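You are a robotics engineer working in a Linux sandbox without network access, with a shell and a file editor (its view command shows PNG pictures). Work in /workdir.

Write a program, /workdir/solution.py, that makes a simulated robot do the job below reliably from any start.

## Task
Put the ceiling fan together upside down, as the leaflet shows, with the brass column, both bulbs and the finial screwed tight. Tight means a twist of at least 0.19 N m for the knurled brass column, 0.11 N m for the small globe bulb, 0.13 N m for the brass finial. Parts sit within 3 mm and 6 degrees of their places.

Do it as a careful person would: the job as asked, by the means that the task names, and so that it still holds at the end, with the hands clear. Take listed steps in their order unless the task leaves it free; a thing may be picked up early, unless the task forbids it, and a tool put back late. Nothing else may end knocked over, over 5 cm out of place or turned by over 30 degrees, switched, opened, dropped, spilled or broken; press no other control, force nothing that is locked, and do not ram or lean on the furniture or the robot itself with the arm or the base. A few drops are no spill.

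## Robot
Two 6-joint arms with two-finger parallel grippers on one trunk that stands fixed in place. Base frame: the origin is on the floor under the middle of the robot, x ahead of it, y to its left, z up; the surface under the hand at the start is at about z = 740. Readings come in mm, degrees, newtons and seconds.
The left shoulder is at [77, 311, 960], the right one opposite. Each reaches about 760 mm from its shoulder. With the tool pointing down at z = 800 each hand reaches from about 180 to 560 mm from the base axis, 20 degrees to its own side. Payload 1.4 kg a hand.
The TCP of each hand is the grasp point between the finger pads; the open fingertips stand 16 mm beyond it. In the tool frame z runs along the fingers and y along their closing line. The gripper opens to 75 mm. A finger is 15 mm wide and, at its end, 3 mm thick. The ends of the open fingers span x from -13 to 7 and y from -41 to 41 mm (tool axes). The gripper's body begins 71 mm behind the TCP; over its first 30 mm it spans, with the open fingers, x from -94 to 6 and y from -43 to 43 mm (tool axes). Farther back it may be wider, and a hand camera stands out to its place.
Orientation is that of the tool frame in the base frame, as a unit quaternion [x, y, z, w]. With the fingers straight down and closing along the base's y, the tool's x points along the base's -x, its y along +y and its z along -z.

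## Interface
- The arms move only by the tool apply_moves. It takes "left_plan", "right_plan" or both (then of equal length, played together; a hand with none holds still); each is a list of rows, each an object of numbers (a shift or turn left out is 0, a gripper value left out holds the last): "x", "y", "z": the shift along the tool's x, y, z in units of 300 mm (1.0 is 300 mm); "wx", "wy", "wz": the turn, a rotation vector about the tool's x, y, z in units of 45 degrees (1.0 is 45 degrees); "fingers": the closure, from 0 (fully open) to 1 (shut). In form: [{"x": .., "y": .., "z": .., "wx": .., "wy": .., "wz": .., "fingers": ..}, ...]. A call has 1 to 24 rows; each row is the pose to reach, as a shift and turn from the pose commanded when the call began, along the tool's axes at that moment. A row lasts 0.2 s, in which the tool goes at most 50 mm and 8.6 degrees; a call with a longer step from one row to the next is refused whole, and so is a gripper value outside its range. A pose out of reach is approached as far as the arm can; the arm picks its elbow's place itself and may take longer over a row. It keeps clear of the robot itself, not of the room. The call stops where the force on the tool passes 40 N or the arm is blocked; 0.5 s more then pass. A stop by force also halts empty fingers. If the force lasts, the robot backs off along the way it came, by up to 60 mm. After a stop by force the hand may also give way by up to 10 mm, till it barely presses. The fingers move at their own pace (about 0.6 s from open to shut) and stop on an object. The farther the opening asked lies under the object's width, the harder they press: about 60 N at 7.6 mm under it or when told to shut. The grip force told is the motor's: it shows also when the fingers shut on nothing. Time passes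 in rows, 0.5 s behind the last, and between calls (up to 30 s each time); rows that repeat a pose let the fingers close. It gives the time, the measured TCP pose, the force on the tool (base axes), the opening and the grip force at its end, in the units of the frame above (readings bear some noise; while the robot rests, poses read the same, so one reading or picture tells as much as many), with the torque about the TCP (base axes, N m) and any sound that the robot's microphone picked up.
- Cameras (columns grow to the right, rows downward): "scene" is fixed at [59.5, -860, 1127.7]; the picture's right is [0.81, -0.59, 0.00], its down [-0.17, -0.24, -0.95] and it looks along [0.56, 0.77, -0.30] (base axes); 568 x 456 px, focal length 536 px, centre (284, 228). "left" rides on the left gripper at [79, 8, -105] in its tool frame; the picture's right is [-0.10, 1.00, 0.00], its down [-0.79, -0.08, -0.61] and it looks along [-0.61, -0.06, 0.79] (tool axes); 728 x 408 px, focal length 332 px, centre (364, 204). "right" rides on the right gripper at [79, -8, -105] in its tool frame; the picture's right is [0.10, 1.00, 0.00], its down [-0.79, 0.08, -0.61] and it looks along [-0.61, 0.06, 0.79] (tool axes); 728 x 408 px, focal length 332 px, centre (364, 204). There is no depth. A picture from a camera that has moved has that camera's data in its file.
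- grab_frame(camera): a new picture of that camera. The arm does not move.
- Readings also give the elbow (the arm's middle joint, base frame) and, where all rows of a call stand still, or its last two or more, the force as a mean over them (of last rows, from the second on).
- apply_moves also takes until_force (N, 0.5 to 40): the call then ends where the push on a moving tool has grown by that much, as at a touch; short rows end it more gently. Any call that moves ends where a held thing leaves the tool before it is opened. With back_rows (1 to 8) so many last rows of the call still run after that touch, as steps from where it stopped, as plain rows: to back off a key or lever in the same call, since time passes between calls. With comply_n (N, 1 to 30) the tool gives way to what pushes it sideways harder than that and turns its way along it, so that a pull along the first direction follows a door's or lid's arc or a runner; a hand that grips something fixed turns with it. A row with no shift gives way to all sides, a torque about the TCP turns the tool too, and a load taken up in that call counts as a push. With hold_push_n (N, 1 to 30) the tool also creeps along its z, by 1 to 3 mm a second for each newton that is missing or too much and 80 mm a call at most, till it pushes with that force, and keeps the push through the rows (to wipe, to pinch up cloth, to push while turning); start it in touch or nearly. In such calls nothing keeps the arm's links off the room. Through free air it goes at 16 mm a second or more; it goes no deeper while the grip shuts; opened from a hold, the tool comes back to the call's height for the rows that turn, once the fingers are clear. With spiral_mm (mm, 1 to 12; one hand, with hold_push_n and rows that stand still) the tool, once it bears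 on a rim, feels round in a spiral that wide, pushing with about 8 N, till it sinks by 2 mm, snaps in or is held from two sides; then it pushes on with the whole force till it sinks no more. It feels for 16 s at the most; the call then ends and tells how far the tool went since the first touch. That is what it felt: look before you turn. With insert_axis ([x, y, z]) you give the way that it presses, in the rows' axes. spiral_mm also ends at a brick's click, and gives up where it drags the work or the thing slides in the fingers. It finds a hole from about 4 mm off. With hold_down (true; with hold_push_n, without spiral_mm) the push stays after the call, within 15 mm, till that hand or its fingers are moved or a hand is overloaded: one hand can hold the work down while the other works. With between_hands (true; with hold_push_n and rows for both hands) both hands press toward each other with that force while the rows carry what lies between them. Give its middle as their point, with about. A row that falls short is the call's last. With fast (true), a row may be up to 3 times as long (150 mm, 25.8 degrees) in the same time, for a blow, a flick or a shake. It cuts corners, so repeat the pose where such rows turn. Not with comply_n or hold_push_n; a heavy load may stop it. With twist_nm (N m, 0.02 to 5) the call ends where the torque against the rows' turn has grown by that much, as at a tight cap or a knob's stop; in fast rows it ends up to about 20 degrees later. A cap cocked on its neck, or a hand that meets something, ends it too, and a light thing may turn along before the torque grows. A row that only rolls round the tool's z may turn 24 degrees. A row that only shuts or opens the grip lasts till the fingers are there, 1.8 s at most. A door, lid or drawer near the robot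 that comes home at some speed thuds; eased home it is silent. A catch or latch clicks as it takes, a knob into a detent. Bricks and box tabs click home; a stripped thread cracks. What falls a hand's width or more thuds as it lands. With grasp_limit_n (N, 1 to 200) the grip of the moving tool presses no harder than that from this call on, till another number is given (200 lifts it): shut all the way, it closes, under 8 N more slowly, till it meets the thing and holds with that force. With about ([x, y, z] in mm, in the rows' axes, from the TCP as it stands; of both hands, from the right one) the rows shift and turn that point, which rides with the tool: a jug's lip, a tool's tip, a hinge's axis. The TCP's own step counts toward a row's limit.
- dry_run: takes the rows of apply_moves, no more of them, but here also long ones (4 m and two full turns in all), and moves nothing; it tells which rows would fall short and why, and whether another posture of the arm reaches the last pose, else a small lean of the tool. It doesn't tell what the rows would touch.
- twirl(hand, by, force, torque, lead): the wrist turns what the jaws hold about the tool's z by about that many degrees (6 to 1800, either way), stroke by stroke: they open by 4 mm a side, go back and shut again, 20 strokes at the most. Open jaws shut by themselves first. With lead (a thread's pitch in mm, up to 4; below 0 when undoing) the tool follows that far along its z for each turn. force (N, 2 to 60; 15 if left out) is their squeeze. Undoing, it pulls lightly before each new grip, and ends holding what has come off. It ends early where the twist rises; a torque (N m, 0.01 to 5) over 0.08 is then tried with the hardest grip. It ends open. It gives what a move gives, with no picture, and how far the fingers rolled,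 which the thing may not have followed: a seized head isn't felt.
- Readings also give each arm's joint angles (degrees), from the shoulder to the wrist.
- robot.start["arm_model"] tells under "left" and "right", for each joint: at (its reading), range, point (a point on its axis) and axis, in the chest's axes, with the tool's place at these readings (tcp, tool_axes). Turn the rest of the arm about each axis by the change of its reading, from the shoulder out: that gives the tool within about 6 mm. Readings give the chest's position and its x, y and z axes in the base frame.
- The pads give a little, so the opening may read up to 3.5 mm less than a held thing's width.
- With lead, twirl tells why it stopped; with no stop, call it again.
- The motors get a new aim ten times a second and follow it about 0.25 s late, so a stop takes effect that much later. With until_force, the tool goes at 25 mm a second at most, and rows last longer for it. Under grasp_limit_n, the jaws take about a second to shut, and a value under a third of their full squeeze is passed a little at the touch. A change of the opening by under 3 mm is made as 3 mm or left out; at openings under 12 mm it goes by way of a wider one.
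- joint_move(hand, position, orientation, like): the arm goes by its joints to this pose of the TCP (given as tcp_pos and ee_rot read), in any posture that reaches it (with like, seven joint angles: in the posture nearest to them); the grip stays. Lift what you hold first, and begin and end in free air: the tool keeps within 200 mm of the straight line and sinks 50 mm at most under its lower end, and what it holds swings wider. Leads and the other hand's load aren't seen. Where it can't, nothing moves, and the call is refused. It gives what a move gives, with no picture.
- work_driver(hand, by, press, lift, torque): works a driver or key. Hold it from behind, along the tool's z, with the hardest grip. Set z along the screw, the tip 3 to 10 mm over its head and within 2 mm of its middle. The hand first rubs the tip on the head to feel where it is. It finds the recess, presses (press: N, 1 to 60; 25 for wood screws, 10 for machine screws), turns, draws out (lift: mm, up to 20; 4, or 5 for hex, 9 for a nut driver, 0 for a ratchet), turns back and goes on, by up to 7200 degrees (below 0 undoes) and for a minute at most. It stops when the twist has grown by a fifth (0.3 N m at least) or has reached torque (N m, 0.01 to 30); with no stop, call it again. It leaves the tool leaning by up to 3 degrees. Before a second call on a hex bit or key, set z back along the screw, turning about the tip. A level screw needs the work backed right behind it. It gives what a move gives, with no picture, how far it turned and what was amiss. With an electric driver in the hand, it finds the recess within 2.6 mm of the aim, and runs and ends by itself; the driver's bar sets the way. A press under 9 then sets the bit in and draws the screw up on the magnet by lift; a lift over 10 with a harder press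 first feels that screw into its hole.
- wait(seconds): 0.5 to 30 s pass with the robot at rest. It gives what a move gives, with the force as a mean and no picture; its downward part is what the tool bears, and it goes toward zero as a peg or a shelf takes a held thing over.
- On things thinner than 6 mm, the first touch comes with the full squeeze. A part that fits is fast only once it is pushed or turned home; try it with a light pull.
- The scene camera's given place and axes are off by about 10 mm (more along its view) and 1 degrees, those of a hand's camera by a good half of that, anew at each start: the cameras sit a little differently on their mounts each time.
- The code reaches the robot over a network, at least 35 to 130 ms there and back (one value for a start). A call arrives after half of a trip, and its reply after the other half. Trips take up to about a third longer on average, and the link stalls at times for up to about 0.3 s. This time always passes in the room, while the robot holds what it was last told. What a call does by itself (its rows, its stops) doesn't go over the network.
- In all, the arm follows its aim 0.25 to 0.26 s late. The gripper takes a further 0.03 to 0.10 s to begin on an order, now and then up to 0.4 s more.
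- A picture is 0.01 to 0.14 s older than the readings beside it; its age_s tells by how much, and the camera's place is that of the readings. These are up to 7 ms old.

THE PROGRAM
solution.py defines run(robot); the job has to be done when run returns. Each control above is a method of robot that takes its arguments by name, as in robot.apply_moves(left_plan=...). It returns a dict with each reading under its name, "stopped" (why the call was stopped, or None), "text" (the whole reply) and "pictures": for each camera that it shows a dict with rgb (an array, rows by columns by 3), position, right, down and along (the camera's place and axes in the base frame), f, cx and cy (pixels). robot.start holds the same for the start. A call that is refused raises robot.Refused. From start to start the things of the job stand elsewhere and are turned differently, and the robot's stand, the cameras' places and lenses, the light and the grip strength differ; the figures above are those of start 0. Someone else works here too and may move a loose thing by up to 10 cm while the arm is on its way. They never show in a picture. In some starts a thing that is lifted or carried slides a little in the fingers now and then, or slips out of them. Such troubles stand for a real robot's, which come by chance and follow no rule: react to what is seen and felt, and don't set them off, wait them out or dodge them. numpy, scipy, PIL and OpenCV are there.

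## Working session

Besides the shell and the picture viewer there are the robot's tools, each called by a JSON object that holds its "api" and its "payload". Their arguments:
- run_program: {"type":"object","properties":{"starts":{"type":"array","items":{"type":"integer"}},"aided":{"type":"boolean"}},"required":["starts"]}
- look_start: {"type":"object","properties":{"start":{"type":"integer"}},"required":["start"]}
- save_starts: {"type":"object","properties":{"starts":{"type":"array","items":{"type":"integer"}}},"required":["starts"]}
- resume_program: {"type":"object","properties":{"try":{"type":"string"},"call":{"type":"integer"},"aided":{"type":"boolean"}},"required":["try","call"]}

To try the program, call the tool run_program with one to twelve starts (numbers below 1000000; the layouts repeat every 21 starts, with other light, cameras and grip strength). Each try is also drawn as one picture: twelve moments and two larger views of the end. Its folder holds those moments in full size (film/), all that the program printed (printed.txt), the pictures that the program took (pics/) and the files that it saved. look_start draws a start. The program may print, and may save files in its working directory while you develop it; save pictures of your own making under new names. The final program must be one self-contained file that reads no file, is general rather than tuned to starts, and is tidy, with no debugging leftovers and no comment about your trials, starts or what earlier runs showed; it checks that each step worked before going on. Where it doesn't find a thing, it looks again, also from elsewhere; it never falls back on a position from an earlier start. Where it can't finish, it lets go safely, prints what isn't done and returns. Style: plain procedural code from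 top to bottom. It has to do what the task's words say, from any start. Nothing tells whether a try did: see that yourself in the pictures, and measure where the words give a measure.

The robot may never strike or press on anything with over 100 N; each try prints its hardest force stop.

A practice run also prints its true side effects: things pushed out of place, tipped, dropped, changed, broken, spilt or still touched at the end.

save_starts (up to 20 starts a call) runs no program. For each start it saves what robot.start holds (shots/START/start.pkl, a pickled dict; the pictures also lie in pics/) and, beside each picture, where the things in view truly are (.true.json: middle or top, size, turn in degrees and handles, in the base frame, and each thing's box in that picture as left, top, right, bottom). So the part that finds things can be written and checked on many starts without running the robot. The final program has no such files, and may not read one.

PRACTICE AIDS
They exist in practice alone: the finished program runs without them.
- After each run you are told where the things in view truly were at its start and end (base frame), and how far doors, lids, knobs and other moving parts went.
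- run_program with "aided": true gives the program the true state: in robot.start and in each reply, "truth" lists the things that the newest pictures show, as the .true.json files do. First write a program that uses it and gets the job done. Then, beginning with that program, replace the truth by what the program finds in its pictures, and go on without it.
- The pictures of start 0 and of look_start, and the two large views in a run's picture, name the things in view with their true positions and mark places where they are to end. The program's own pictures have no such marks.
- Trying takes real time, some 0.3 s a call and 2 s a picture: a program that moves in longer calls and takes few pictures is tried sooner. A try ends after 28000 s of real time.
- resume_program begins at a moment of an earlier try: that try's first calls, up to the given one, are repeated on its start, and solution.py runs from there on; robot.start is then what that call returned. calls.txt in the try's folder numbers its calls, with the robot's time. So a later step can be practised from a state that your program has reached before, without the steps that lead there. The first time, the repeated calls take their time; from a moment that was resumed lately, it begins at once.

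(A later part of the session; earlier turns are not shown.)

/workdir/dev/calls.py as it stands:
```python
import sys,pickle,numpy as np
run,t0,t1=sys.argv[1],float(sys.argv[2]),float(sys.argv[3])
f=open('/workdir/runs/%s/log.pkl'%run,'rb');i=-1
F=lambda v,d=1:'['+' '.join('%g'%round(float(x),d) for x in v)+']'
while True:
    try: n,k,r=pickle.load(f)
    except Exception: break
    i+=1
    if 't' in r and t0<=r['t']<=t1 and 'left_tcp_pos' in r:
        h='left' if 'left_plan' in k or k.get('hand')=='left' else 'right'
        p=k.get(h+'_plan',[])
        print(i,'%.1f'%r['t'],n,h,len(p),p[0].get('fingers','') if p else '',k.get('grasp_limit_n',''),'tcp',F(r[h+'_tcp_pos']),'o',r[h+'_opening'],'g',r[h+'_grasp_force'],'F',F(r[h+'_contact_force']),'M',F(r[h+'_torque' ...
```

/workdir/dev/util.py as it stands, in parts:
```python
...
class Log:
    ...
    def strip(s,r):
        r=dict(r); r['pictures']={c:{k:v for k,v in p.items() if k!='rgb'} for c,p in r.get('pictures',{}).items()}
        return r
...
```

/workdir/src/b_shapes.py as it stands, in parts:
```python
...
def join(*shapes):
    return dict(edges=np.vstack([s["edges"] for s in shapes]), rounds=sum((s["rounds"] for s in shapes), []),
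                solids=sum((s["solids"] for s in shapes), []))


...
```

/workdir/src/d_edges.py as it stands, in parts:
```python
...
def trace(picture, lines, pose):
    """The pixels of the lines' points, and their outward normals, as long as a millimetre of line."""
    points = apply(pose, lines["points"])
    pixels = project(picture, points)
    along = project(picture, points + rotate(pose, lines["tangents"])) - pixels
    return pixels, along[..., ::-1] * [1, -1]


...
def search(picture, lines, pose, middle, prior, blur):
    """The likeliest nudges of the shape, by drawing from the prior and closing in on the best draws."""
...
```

```bash
cd /workdir && awk '$1+0>=380 && $1+0<=445' runs/017_start80/trace.txt | grep -v -E "settle" | cut -c1-170; echo;  awk '$1+0>=1030 && $1+0<=1150' runs/017_start63/trace.txt | grep -v -E "settle" | cut -c1-170; python dev/calls.py 017_start63 1070 1108
```

```text
 380.6  #83 L board 30/0.41; pan 154/0.63; column 112/0.68
 380.6  = make_sure [0.1 0.1 0.6 -0.3 -0.1 0] column[515 0 960] y-124 t0
 380.6 CHECKPOINT fit_bulb 1 call 206 cpu 39 real 2490
 380.6 > put_in bulb 1
 380.6  = best_fitting_grasp 0.00 None 
 380.6  = plan_move bulb 1 right -> [409 39 755 85 34 -113]
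 380.6  > take right bulb 1 [-6 1 46 167 2 32]
 391.4   #84 R motor 102/0.62; board 59/0.45; cover 14/0.74; B1 36/0.56[0 -0.1 -3]
 394.4   #85 R motor 62/0.60[0.3 -0.6 0.5]; board 46/0.73; B1 36/0.50[1 0.1 0.1]
 396.8   #86 R motor 29/0.71; board 15/0.62; B1 36/0.57
 398.7   #87 R motor 32/0.68; board 15/0.68; B1 36/0.51
 400.6   #88 R motor 33/0.68; board 15/0.66; B1 36/0.53
 402.2   = close_on F[-1.4 -0.2 0.2] M[0.01 -0.03 0] o29.2 g41 [-14.5 -6.9 43.6 -166.6 -1.9 -32.3] motor[515 0 835] y-90 t0 bulb[459 -225 761] y158 t74 bulb[667 -55 761] 
 404.5  #89 R motor 83/0.65; board 58/0.51; B1 25/0.54
 404.5  > lay_down right bulb 1 [409 39 755 85 34 -113]
 404.5   FAILED in lay_down : no free way for the right arm
 404.5 > clear_hands 
 411.7  > lay_down right bulb 1 [409 39 755 85 34 -113]
 422.2   #90 R motor 187/0.62[0.5 -1.3 -0.5]; board 72/0.64; cover 31/0.30; B1 25/0.65
 430.0   #91 R motor 77/0.58[-0.3 -1.1 -0.7]; board 48/0.57; B1 36/0.58[1.1 -0.8 -1.2]
 432.8  #92 R motor 215/0.58; board 89/0.65; pan 34/0.48; cover 48/0.44; P3 153/0.66; P4 46/0.43; washer 27/0.91; B1 36/0.58[0.6 0 2.7]
 432.8  #93 L motor 193/0.52[0.2 -2.5 0]; board 241/0.59; shade 30/0.59; pan 227/0.67; cover 35/0.92; column 75/0.68; P3 190/0.70; P4 173/0.64; washer 26/0.86; B1 34/0.49
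 438.6 #94 R motor 190/0.48[0.4 -1.8 -0.4]; board 223/0.60; shade 71/0.73; pan 227/0.65; cover 35/0.45; column 74/0.52; P1 170/0.63; P2 181/0.58; washer 52/0.84; finial 2
 438.6 > put_in bulb 1
 438.6  = best_fitting_grasp 0.06 left [383 17 769 160 78 10]
 438.6  > take left bulb 1 [-4 0 38 0 110 0]

1032.0  #253 L board 86/0.40; finial 48/0.70
1034.2  #254 L board 64/0.44; finial 44/0.77
1036.0  #255 L board 64/0.44; finial 44/0.54
1037.8  #256 L board 61/0.47; finial 44/0.80
1039.5  = close_on F[-0.7 -0.2 0] M[0.04 -0.01 -0.01] o22.8 g36 [-11.7 0 9.5 124.2 5.8 124.6] motor[487 31 835] y-15 t0 finial[532 397 761] y12 t90
1041.6 #257 L board 102/0.42[0.6 0.4 -0.3]; P3 24/0.77; finial 26/0.78[-0.5 -0.1 0.8]
1041.6 > lay_down left finial [524 393 763 -78 63 78]
1043.8  #258 L board 102/0.41[0.9 -0.2 -0.1]; P3 30/0.69; finial 26/0.79
1051.8  #259 L board 70/0.47; finial 44/0.79[0.2 -0.8 -0.4]
1054.5 #260 L board 104/0.43; pan 142/0.74[-0.2 -0.9 -0.4]; cover 53/0.47; column 82/0.54; P3 37/0.71; finial 46/0.72[0.7 0.7 0.5]; B2 61/0.63
1054.5 CHECKPOINT sho_4 call 679 cpu 141 real 4561
1054.5 > shove [484 0 749 0 0 100]
1054.5  = miss_of_motor [7.1 -39.7] 24.3 motor[487 31 835] y-15 t0
1060.9  #261 L motor 254/0.57[1 0.2 0.2]; board 183/0.47[1 0.3 0.4]; shade 75/0.67; pan 26/0.62[-0.2 -1 -0.4]; P1 215/0.55; P2 212/0.64
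1063.4  #262 L motor 257/0.53; board 177/0.48; P2 188/0.57; P1 201/0.59; P3 27/0.63; P4 44/0.57; motor 259/0.52
1065.5  #263 L motor 292/0.49; board 146/0.41; P2 176/0.52; P1 182/0.58; P3 46/0.48; P4 56/0.62; motor 297/0.49
1066.8  = close_on F[-0.4 -0.6 -0.1] M[0.34 0.09 0.13] o12.0 g60 [81.5 -0.2 92.5 -101.7 -101.5 40.8] motor[487 31 835] y-15 t0
1066.8  = miss_of_motor [7.1 -40.3] 24.2 motor[487 31 835] y-15 t0
1072.6  #264 L motor 252/0.51[-2.8 1.2 2.4]; board 46/0.44[-0.7 -0.4 -0.6]; P2 180/0.54; P1 195/0.60[0 -0.9 0.4]; P3 46/0.44; P4 57/0.50
1072.6  = miss_of_motor [18.6 -7.5] -0.6 motor[475 0 836] y10 t1
1077.1  #265 L motor 249/0.50[-2.6 1.3 1.9]; board 47/0.44; P2 180/0.54; P1 192/0.60[-0.2 -1.4 0.2]; P3 46/0.45; P4 57/0.51
1077.1  = miss_of_motor [15.4 -7.8] 0.0 motor[477 -1 837] y9 t1
1080.2  STOPPED stopped in row 8 (left hand): the arm was blocked; the commanded pose is now the measured one
1081.0  FAILED in shove : the left arm was stopped: stopped in row 8 (left hand): the arm was blocked; the commanded pose is now the measured one
1081.0 > clear_hands 
1088.9  #266 L motor 305/0.52[-1.5 4.3 0.2]; board 266/0.54[0.4 -3.7 -0.3]; shade 25/0.63[-0.5 -1.3 -0.3]; pan 52/0.65; cover 100/0.54; column 66/0.76; P1 97/0.53[-0.9 0.
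1088.9 #267 R motor 281/0.57[-3.5 2.4 3.3]; board 280/0.52[2.8 -0.9 -1.3]; shade 37/0.73[0.3 -1.2 0.4]; pan 31/0.52; cover 56/0.57; P1 150/0.72; P2 80/0.64; P3 44/0.61; P
1088.9 > shove [484 0 749 0 0 100]
1088.9  = miss_of_motor [10.1 -4.2] 0.7 motor[486 -8 835] y8 t0
1096.4  #268 R motor 268/0.61[-4.4 0.4 1.1]; board 54/0.46[-1.7 0.3 0.5]; shade 19/0.79[-0.7 -0.5 -1.1]; pan 162/0.67[0.1 -0.8 -0.4]; cover 144/0.76; P1 220/0.67; P2 191/
1098.9  #269 R motor 275/0.63; board 57/0.55; P2 166/0.67; P1 219/0.66; P3 58/0.43; P4 38/0.60; motor 275/0.63
1101.1  #270 R motor 316/0.58[0.7 -0.2 -0.2]; board 46/0.49; P2 150/0.62; P1 208/0.65; P3 69/0.56; P4 56/0.56; motor 311/0.60
1102.7  = close_on F[0.1 1 0.1] M[-0.2 0.17 -0.11] o12.0 g60 [81.2 0.2 93.1 -101.7 -101.7 40.9] motor[486 -8 835] y8 t0
1102.7  = miss_of_motor [8.4 -1.9] 0.9 motor[486 -8 835] y8 t0
1105.1  STOPPED stopped in row 7 (right hand): the arm was blocked; the commanded pose is now the measured one
1105.9  FAILED in shove : the right arm was stopped: stopped in row 7 (right hand): the arm was blocked; the commanded pose is now the measured one
1105.9 > clear_hands 
1109.5  #271 L motor 316/0.52; board 259/0.58; shade 22/0.67; pan 52/0.66; cover 100/0.53; column 65/0.79; P1 95/0.57; P2 130/0.62; P3 183/0.56; P4 33/0.40; finial 11/0.4
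1113.9 #272 R motor 293/0.59[-0.8 1.4 0.9]; board 305/0.59; shade 19/0.80[-0.3 -0.9 0.1]; pan 28/0.66; cover 56/0.65; P1 163/0.71; P2 81/0.66; P3 45/0.63; P4 194/0.73; wa
1113.9 > shove [484 0 749 0 0 100]
1113.9  = miss_of_motor [8.6 -2] 0.9 motor[486 -8 835] y8 t0
1113.9 CHECKPOINT fit_cover call 716 cpu 146 real 4921
1113.9 > put_in cover
1113.9  = best_fitting_grasp 0.48 left [547 199 777 34 124 -17]
1113.9  > take left cover [-6 3 27 33 123 -17]
1120.8   #273 L motor 190/0.61; board 61/0.56; shade 17/0.72; pan 47/0.63; cover 155/0.67; P1 51/0.64; P2 171/0.64
1123.4   #274 L motor 104/0.62; board 28/0.38; P2 88/0.60; P1 33/0.60; cover 139/0.61
1125.5   #275 L motor 56/0.64; board 15/0.56; P2 66/0.77; P1 17/0.59; cover 142/0.61
1127.4   #276 L motor 58/0.65; board 16/0.59; P2 68/0.79; P1 19/0.59; cover 142/0.62
1129.2   #277 L motor 59/0.63; board 16/0.64; P2 71/0.72; P1 22/0.59; cover 145/0.60
1131.0   = close_on F[-0.2 0.2 0] M[0.02 -0.05 0.06] o54.2 g60 [17.5 -0.1 20.4 -32.6 -122.6 16.4] motor[486 -8 835] y8 t0 cover[565 185 766] y-90 t0
1133.0  #278 L motor 77/0.58; board 31/0.47; P2 133/0.58; P1 111/0.54; cover 133/0.61
1139.5  #279 L motor 24/0.40; board 31/0.41[-0.7 -0.3 -0.3]; P1 37/0.70; cover 133/0.57
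1144.2  #280 R motor 75/0.66[0.6 -0.5 -0.4]; board 71/0.55; P2 56/0.68; P3 145/0.74; cover 37/0.55
1144.2  > enter left cover [478 2 852 0 1 -1]
1146.5   #281 L motor 23/0.54; board 31/0.42; P1 35/0.68; cover 133/0.57
1146.5   #282 R motor 74/0.68; board 71/0.55; P2 56/0.70; P3 144/0.74; cover 54/0.58
1146.5   = look_twice [0.2 -7.4 89.4 -1.9 -1.8 0] F[-0.1 0.3 -0.8] M[0.02 -0.03 -0.01] o54.2 g60
688 1070.6 apply_moves left 16   tcp [471.9 -8 877.4] o 12.0 g 60.5 F [-6.9 7.4 -4.8] M [-0.2 0.04 0.02] 
689 1072.6 apply_moves left 7   tcp [469 -4.7 873.3] o 12.0 g 59.9 F [-5.4 4 4.9] M [-0.86 -0.63 -0.11] 
691 1075.2 apply_moves left 8   tcp [476.9 -3.7 877.6] o 12.0 g 60.4 F [-10.9 6.7 -5.2] M [-0.32 0.26 -0.12] 
692 1077.1 apply_moves left 7   tcp [472.8 -3.5 874.1] o 12.0 g 59.9 F [-5.8 2.7 4.3] M [-0.87 -0.55 -0.1] 
694 1080.2 apply_moves left 8   tcp [481.3 -9.5 873.5] o 12.0 g 59.6 F [-2.1 0.6 1.4] M [-0.12 -0.09 -0.24] stopped in row 8 (left hand): the arm was blocked; the commanded pose is now the measured one
695 1081.0 joint_move left 0   tcp [480.6 -9.9 873.1] o 12.0 g 60.0 F [-0.5 0.2 0.9] M [-0.11 -0.15 -0.03] 
696 1081.9 apply_moves left 1 0.6799999999999999 200 tcp [480.7 -9.7 873.1] o 23.8 g 0.0 F [-1.1 -0.1 0.2] M [0.05 0.03 0] 
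697 1084.7 apply_moves left 11   tcp [455.7 -12.7 947.4] o 23.8 g 0.0 F [-0.4 -0.2 0] M [0.01 0.03 0.01] 
698 1088.9 apply_moves left 18   tcp [308.2 340.6 1015.1] o 23.8 g 0.1 F [-0.2 -0.4 0.5] M [0.01 -0.02 0.01] 
701 1091.5 apply_moves left 5   tcp [309.7 340.5 1015.4] o 23.8 g 0.1 F [1.2 0.1 -0.2] M [-0.02 0 -0.02] 
702 1092.2 apply_moves right 1 0.4666666666666667 200 tcp [299.9 -359.5 1016.4] o 39.8 g 0.0 F [0.1 -0.3 1.3] M [0 0.02 0.01] 
703 1096.4 apply_moves right 18   tcp [458.4 -0.3 930.1] o 39.8 g 0.1 F [0.6 0.2 -1] M [0.01 0.01 0] 
705 1098.9 apply_moves right 7   tcp [474.4 -4.9 898.2] o 39.8 g 0.1 F [0 -0.4 0] M [0.01 0.01 -0.01] 
707 1101.1 apply_moves right 6   tcp [478.9 -0.8 881.2] o 39.8 g 0.1 F [0.2 0.1 0.1] M [0 -0.02 0] 
709 1102.7 apply_moves right 1 1.0 200 tcp [478.9 -1.3 881.3] o 12.0 g 59.9 F [1.3 1.5 -0.4] M [-0.2 0.17 -0.11] 
710 1105.1 apply_moves right 7   tcp [480.6 -3.2 881.6] o 12.0 g 59.1 F [-2.6 -1.9 4.2] M [0.18 -0.03 0.2] stopped in row 7 (right hand): the arm was blocked; the commanded pose is now the measured one
711 1105.9 joint_move right 0   tcp [479.8 -2.7 881] o 12.0 g 60.1 F [-3.1 -1.9 0.3] M [0.24 -0.4 -0.01] 
712 1106.9 apply_moves right 1 0.6799999999999999 200 tcp [479.8 -2.6 881.1] o 23.8 g 0.1 F [0.2 0 -0.6] M [-0.06 -0.01 0.02] 
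```

```bash
cd /workdir && cat > dev/sumry.py <<'E'
import sys,re,glob
for d in sorted(glob.glob('/workdir/runs/%s'%sys.argv[1])):
    out=[];cur=None
    for l in open(d+'/trace.txt'):
        t=l.split()[0]
        m=re.search(r'> (put_in|screw_tight|shove|lay_down) ?(.*)',l)
        if m:
            w=m.group(2).split('[')[0].strip().replace('paddle ','P').replace('bulb ','B').replace('right ','R ').replace('left ','L ')
            out.append('\n  %s %s'%(t.split('.')[0],{'put_in':'IN ','screw_tight':'SCREW ','shove':'shove','lay_down':'lay '}[m.group(1)]+w) if m.group(1)=='put_in' else ' | %s %s'%(t.split('.')[0],{'screw_tight':'SCREW','shove':'shove','lay_down':'lay '+w}[m.group(1)]))
        m=re.search(r'best_fitting_grasp (\S+) (\S+)',l)
        if m: out.append(' %s%s'%(m.group(2)[0].upper(),m.group(1)))
        if '= line_up' in l: out.append(' u')
        if '= rub' in l: out.append('r')
        m=re.search(r'= bites (\w+)',l)
        if m: out.append('+' if m.group(1)=='True' else '-')
        if '= close_on' in l and out and ('SCREW' in ''.join(out).split('|')[-1].split('\n')[-1] or 'shove' in ''.join(out).split('|')[-1].split('\n')[-1]): out.append(' g')
        if '= roll ' in l: out.append('.')
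        m=re.search(r'FAILED in (\w+) : (.*)',l)
        if m: out.append(' !%s(%s)'%(m.group(1),m.group(2)[:42]))
        if 'SOUND' in l: out.append(' '+l.split('SOUND')[1].strip())
        if ' END ' in l: out.append('\n  END %s %s'%(t,l.split(']')[-1].strip()))
    print(d.split('/')[-1],''.join(out))
E
python dev/sumry.py "017_*"
```

```text
017_start63  | 55 lay L column | 93 lay R B1 | 133 lay L B2 | 173 lay L B2 | 209 lay L finial | 227 shove g
  260 IN P2 R0.35 u | 334 lay L B2 | 372 lay R washer | 413 lay L finial | 426 shove g g
  488 IN P1 R0.32 ur | 567 lay L B2 | 600 lay L finial | 613 shove g
  635 IN P3 L0.39 u | 703 lay L B2 | 738 lay L finial | 771 lay L finial | 797 lay L finial | 810 shove g
  850 IN P4 L0.03 !take(the paddle 4 lies otherwise than it seemed) | 863 shove g
  884 IN P4 L0.02 !put_in(the paddle 4 is out of reach) | 888 shove
  888 IN P4 L0.02 !put_in(the paddle 4 is out of reach) | 888 shove
  888 IN P4 L0.02 u | 984 lay L finial | 1013 lay L finial | 1041 lay L finial | 1054 shove g !shove(the left arm was stopped: stopped in row 8) | 1088 shove g !shove(the right arm was stopped: stopped in row ) | 1113 shove
  1113 IN cover L0.48 u
  1169 IN pan L0.57 u
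  1232 IN column L0.98 u+ | 1292 SCREW.
  END 1321.4 cpu 170 real 6043
017_start65  | 56 lay L column | 93 lay R B2 | 125 lay R washer | 141 shove g
  183 IN P2 R0.33 u !lower(the paddle 2 won't go down) | 249 lay R P2 | 275 shove !shove(the motor is not where it was) | 292 shove !shove(the motor is not where it was) | 308 shove !shove(the motor is not where it was) | 324 shove !shove(the motor is not where it was) | 340 shove !shove(the motor is not where it was)
  END 356.1 cpu 46 real 1611
017_start66  | 52 lay L column !close_on(the fingers did not get the bulb 1) !take(the bulb 1 lies otherwise than it seemed) !close_on(the fingers did not get the bulb 1) | 150 lay R B1 | 165 shove g
  195 IN P2 R0.36 ur | 275 lay R B2 heard: thud !lay_down(the right arm was stopped: stopped in row ) !take(the bulb 2 lies otherwise than it seemed) | 317 lay R B2 | 333 shove g g
  397 IN P1 R0.30 u | 444 shove g
  473 IN P3 L0.32 ur | 530 shove g
  557 IN P4 L0.39 ur | 649 lay L cover | 682 lay R finial | 699 shove g
  728 IN cover L0.88 u
  790 IN pan L0.60 u
  841 IN column L0.96 u+ | 900 SCREW.......... g g
  1076 IN B1 R0.41 u
  END 1117.8 cpu 132 real 6008
017_start67  | 52 lay L column | 88 lay R B1 | 124 lay L washer | 139 shove g
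  172 IN P2 R0.35 ur !take(the bulb 2 lies otherwise than it seemed) | 257 lay R finial | 270 shove g g
  328 IN P1 R0.35 u | 402 lay R cover | 421 shove g
  448 IN P3 L0.37 u | 505 shove g
  536 IN P4 N0.00 !put_in(the paddle 4 is out of reach) | 541 shove
  541 IN P4 N0.00 !put_in(the paddle 4 is out of reach) | 543 shove
  543 IN P4 N0.00 !put_in(the paddle 4 is out of reach) | 543 shove
  543 IN P4 N0.00 !put_in(the paddle 4 is out of reach) | 543 shove
  543 IN P4 N0.00 !put_in(the paddle 4 is out of reach)
  END 543.7 cpu 75 real 2497
017_start69 
  35 IN cover L0.99 u
  91 IN pan L0.63 ur
  146 IN column L0.98 u+ | 196 SCREW........... g g
  376 IN shade R0.97 u
  428 IN washer R0.57 u
  474 IN finial N0.00 | 493 lay R finial L0.28 u+ | 564 SCREW...... g. g !close_on(the fingers did not get the finial) | 706 SCREW. g g g g !close_on(the fingers did not get the finial) | 800 SCREW. g g g g
  END 905.7 cpu 72 real 6012
017_start71 
  32 IN cover L0.99 u
  83 IN pan L0.63 u
  142 IN column L0.98 u+ | 201 SCREW.......... g
  367 IN shade R0.97 u
  413 IN washer R0.50 u
  463 IN finial N0.00 | 484 lay R finial L0.40 u+ | 565 SCREW...... g g g g
  END 732.2 cpu 64 real 4723
017_start74  | 53 lay L column | 91 lay R B1 | 126 lay R washer !lay_down(the right arm was stopped: stopped in row ) | 151 lay R washer | 166 shove g
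  195 IN P2 R0.37 !take(the right arm was stopped: stopped in row ) | 219 shove
  219 IN P2 R0.35 ur | 296 lay R finial | 310 shove g g
  367 IN P1 R0.33 u | 444 lay R cover | 463 shove g
  488 IN P3 L0.36 u | 544 shove g
  574 IN P4 L0.37 u | 632 shove g
  662 IN cover R0.98 u
  717 IN pan L0.59 u
  771 IN column L0.96 u+ | 828 SCREW.......... g g
  1005 IN B1 R0.10 u+ | 1066 SCREW..
  END 1115.8 cpu 125 real 6003
017_start75 
  36 IN cover L0.99 u
  85 IN pan L0.63 u
  133 IN column L0.99 u+ | 193 SCREW.......... g
  355 IN shade R0.97 u
  409 IN washer R0.58 u
  456 IN finial N0.00 | 474 lay R finial N0.00 !put_in(no hand can bring the finial to its seat)
  498 IN finial N0.00 | 513 lay R finial N0.00 !put_in(no hand can bring the finial to its seat)
  530 IN finial N0.00 | 543 lay R finial N0.00 !put_in(no hand can bring the finial to its seat)
  559 IN finial N0.00 | 572 lay R finial N0.00 !put_in(no hand can bring the finial to its seat)
  589 IN finial N0.00 !take(the finial lies otherwise than it seemed)
  598 IN finial N0.00 | 616 lay R finial L0.23 u+ | 700 SCREW..... g. g. !close_on(the fingers did not get the finial) | 845 SCREW. g g g g g
  END 961.3 cpu 88 real 6004
017_start78 
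  37 IN cover L0.99 u
  84 IN pan L0.63 u
  148 IN column L0.98 u+ | 206 SCREW.......... g
  370 IN B1 N0.00 | 392 lay R B1 R0.07 !take(the bulb 1 lies otherwise than it seemed)
  424 IN B1 R0.06 u+ | 490 SCREW... g
  566 IN B2 N0.00 | 586 lay R B2 L0.18 u u ur+ | 717 SCREW.... g
  END 811.6 cpu 78 real 4500
017_start79  | 51 lay L column | 90 lay R B1 | 121 lay R finial | 160 lay R finial | 173 shove g
  209 IN P2 R0.33 u | 284 lay R B2 | 299 shove g
  334 IN P1 R0.24 u | 414 lay R cover | 434 shove g
  459 IN P3 L0.37 u | 508 shove g
  535 IN P4 L0.27 ur | 600 shove g
  635 IN cover R0.97 u
  697 IN pan L0.59 u
  750 IN column L0.96 u+ | 807 SCREW........... g g g g g
  END 1051.2 cpu 108 real 6011
017_start80 
  35 IN cover R0.99 u
  85 IN pan L0.62 u
  145 IN column R0.98 u+ | 202 SCREW.......... g g
  380 IN B1 N0.00 | 404 lay R B1 !lay_down(no free way for the right arm) | 411 lay R B1
  438 IN B1 L0.06 u+ | 496 SCREW.... g
  579 IN B2 R0.14 u+ | 639 SCREW.... g
  END 731.9 cpu 77 real 4359
017_start83 
  35 IN cover L0.99 u
  83 IN pan L0.63 u
  131 IN column L0.98 u+ | 182 SCREW.......... g
  350 IN shade R0.98 u
  415 IN washer L0.27 u
  464 IN finial R0.93 u+ | 518 SCREW..... g g g g g
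  END 692.5 cpu 63 real 4301
```

```bash
cd /workdir; ls; wc -l src/*.py dev/*.py
```

```text
dev
old
pics
runs
shots
solution.py
src
start0
v
    96 src/a_geom.py
   158 src/b_shapes.py
   125 src/c_parts.py
   154 src/d_edges.py
    45 src/e_kin.py
   216 src/f_track.py
   139 src/g_room.py
   134 src/h_move.py
   117 src/i_find.py
   271 src/j_plan.py
   128 src/k_look.py
   277 src/l_hand.py
    99 src/m_screw.py
   165 src/z_run.py
    22 dev/a1.py
    11 dev/a2.py
    23 dev/aims.py
    63 dev/arm0.py
    18 dev/b1.py
    54 dev/ba.py
    12 dev/calls.py
    12 dev/d1.py
    18 dev/d2.py
    13 dev/d3.py
   112 dev/exp1.py
    63 dev/exp2.py
    66 dev/fake.py
    33 dev/fin.py
    30 dev/fing.py
    45 dev/fing2.py
    42 dev/fing3.py
     5 dev/head.py
     8 dev/hold.py
    93 dev/hooks.py
    47 dev/kin.py
    78 dev/lib.py
    14 dev/lint.py
    34 dev/models0.py
    20 dev/mont.py
    12 dev/p4.py
     4 dev/p5.py
    25 dev/rp.py
    19 dev/show.py
     9 dev/smoke.py
    14 dev/sub.py
    22 dev/sumry.py
    16 dev/sw.py
    16 dev/t1.py
    26 dev/t2.py
    30 dev/t3.py
    40 dev/t4.py
    29 dev/t5.py
    15 dev/t6.py
    20 dev/t7.py
    25 dev/t8.py
    12 dev/t9.py
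     9 dev/tru.py
    19 dev/tw.py
    14 dev/txt.py
     8 dev/u1.py
    28 dev/u2.py
     8 dev/u3.py
    18 dev/u4.py
     6 dev/u5.py
     8 dev/u6.py
    25 dev/util.py
    14 dev/variants.py
    10 dev/w1.py
    30 dev/w2.py
    12 dev/w3.py
    10 dev/x1.py
    35 dev/x2.py
     9 dev/x3.py
    20 dev/x4.py
    20 dev/x5.py
    18 dev/x6.py
    56 dev/y1.py
    25 dev/y2.py
    15 dev/y3.py
     8 dev/z1.py
    11 dev/zoom.py
  3830 total
```

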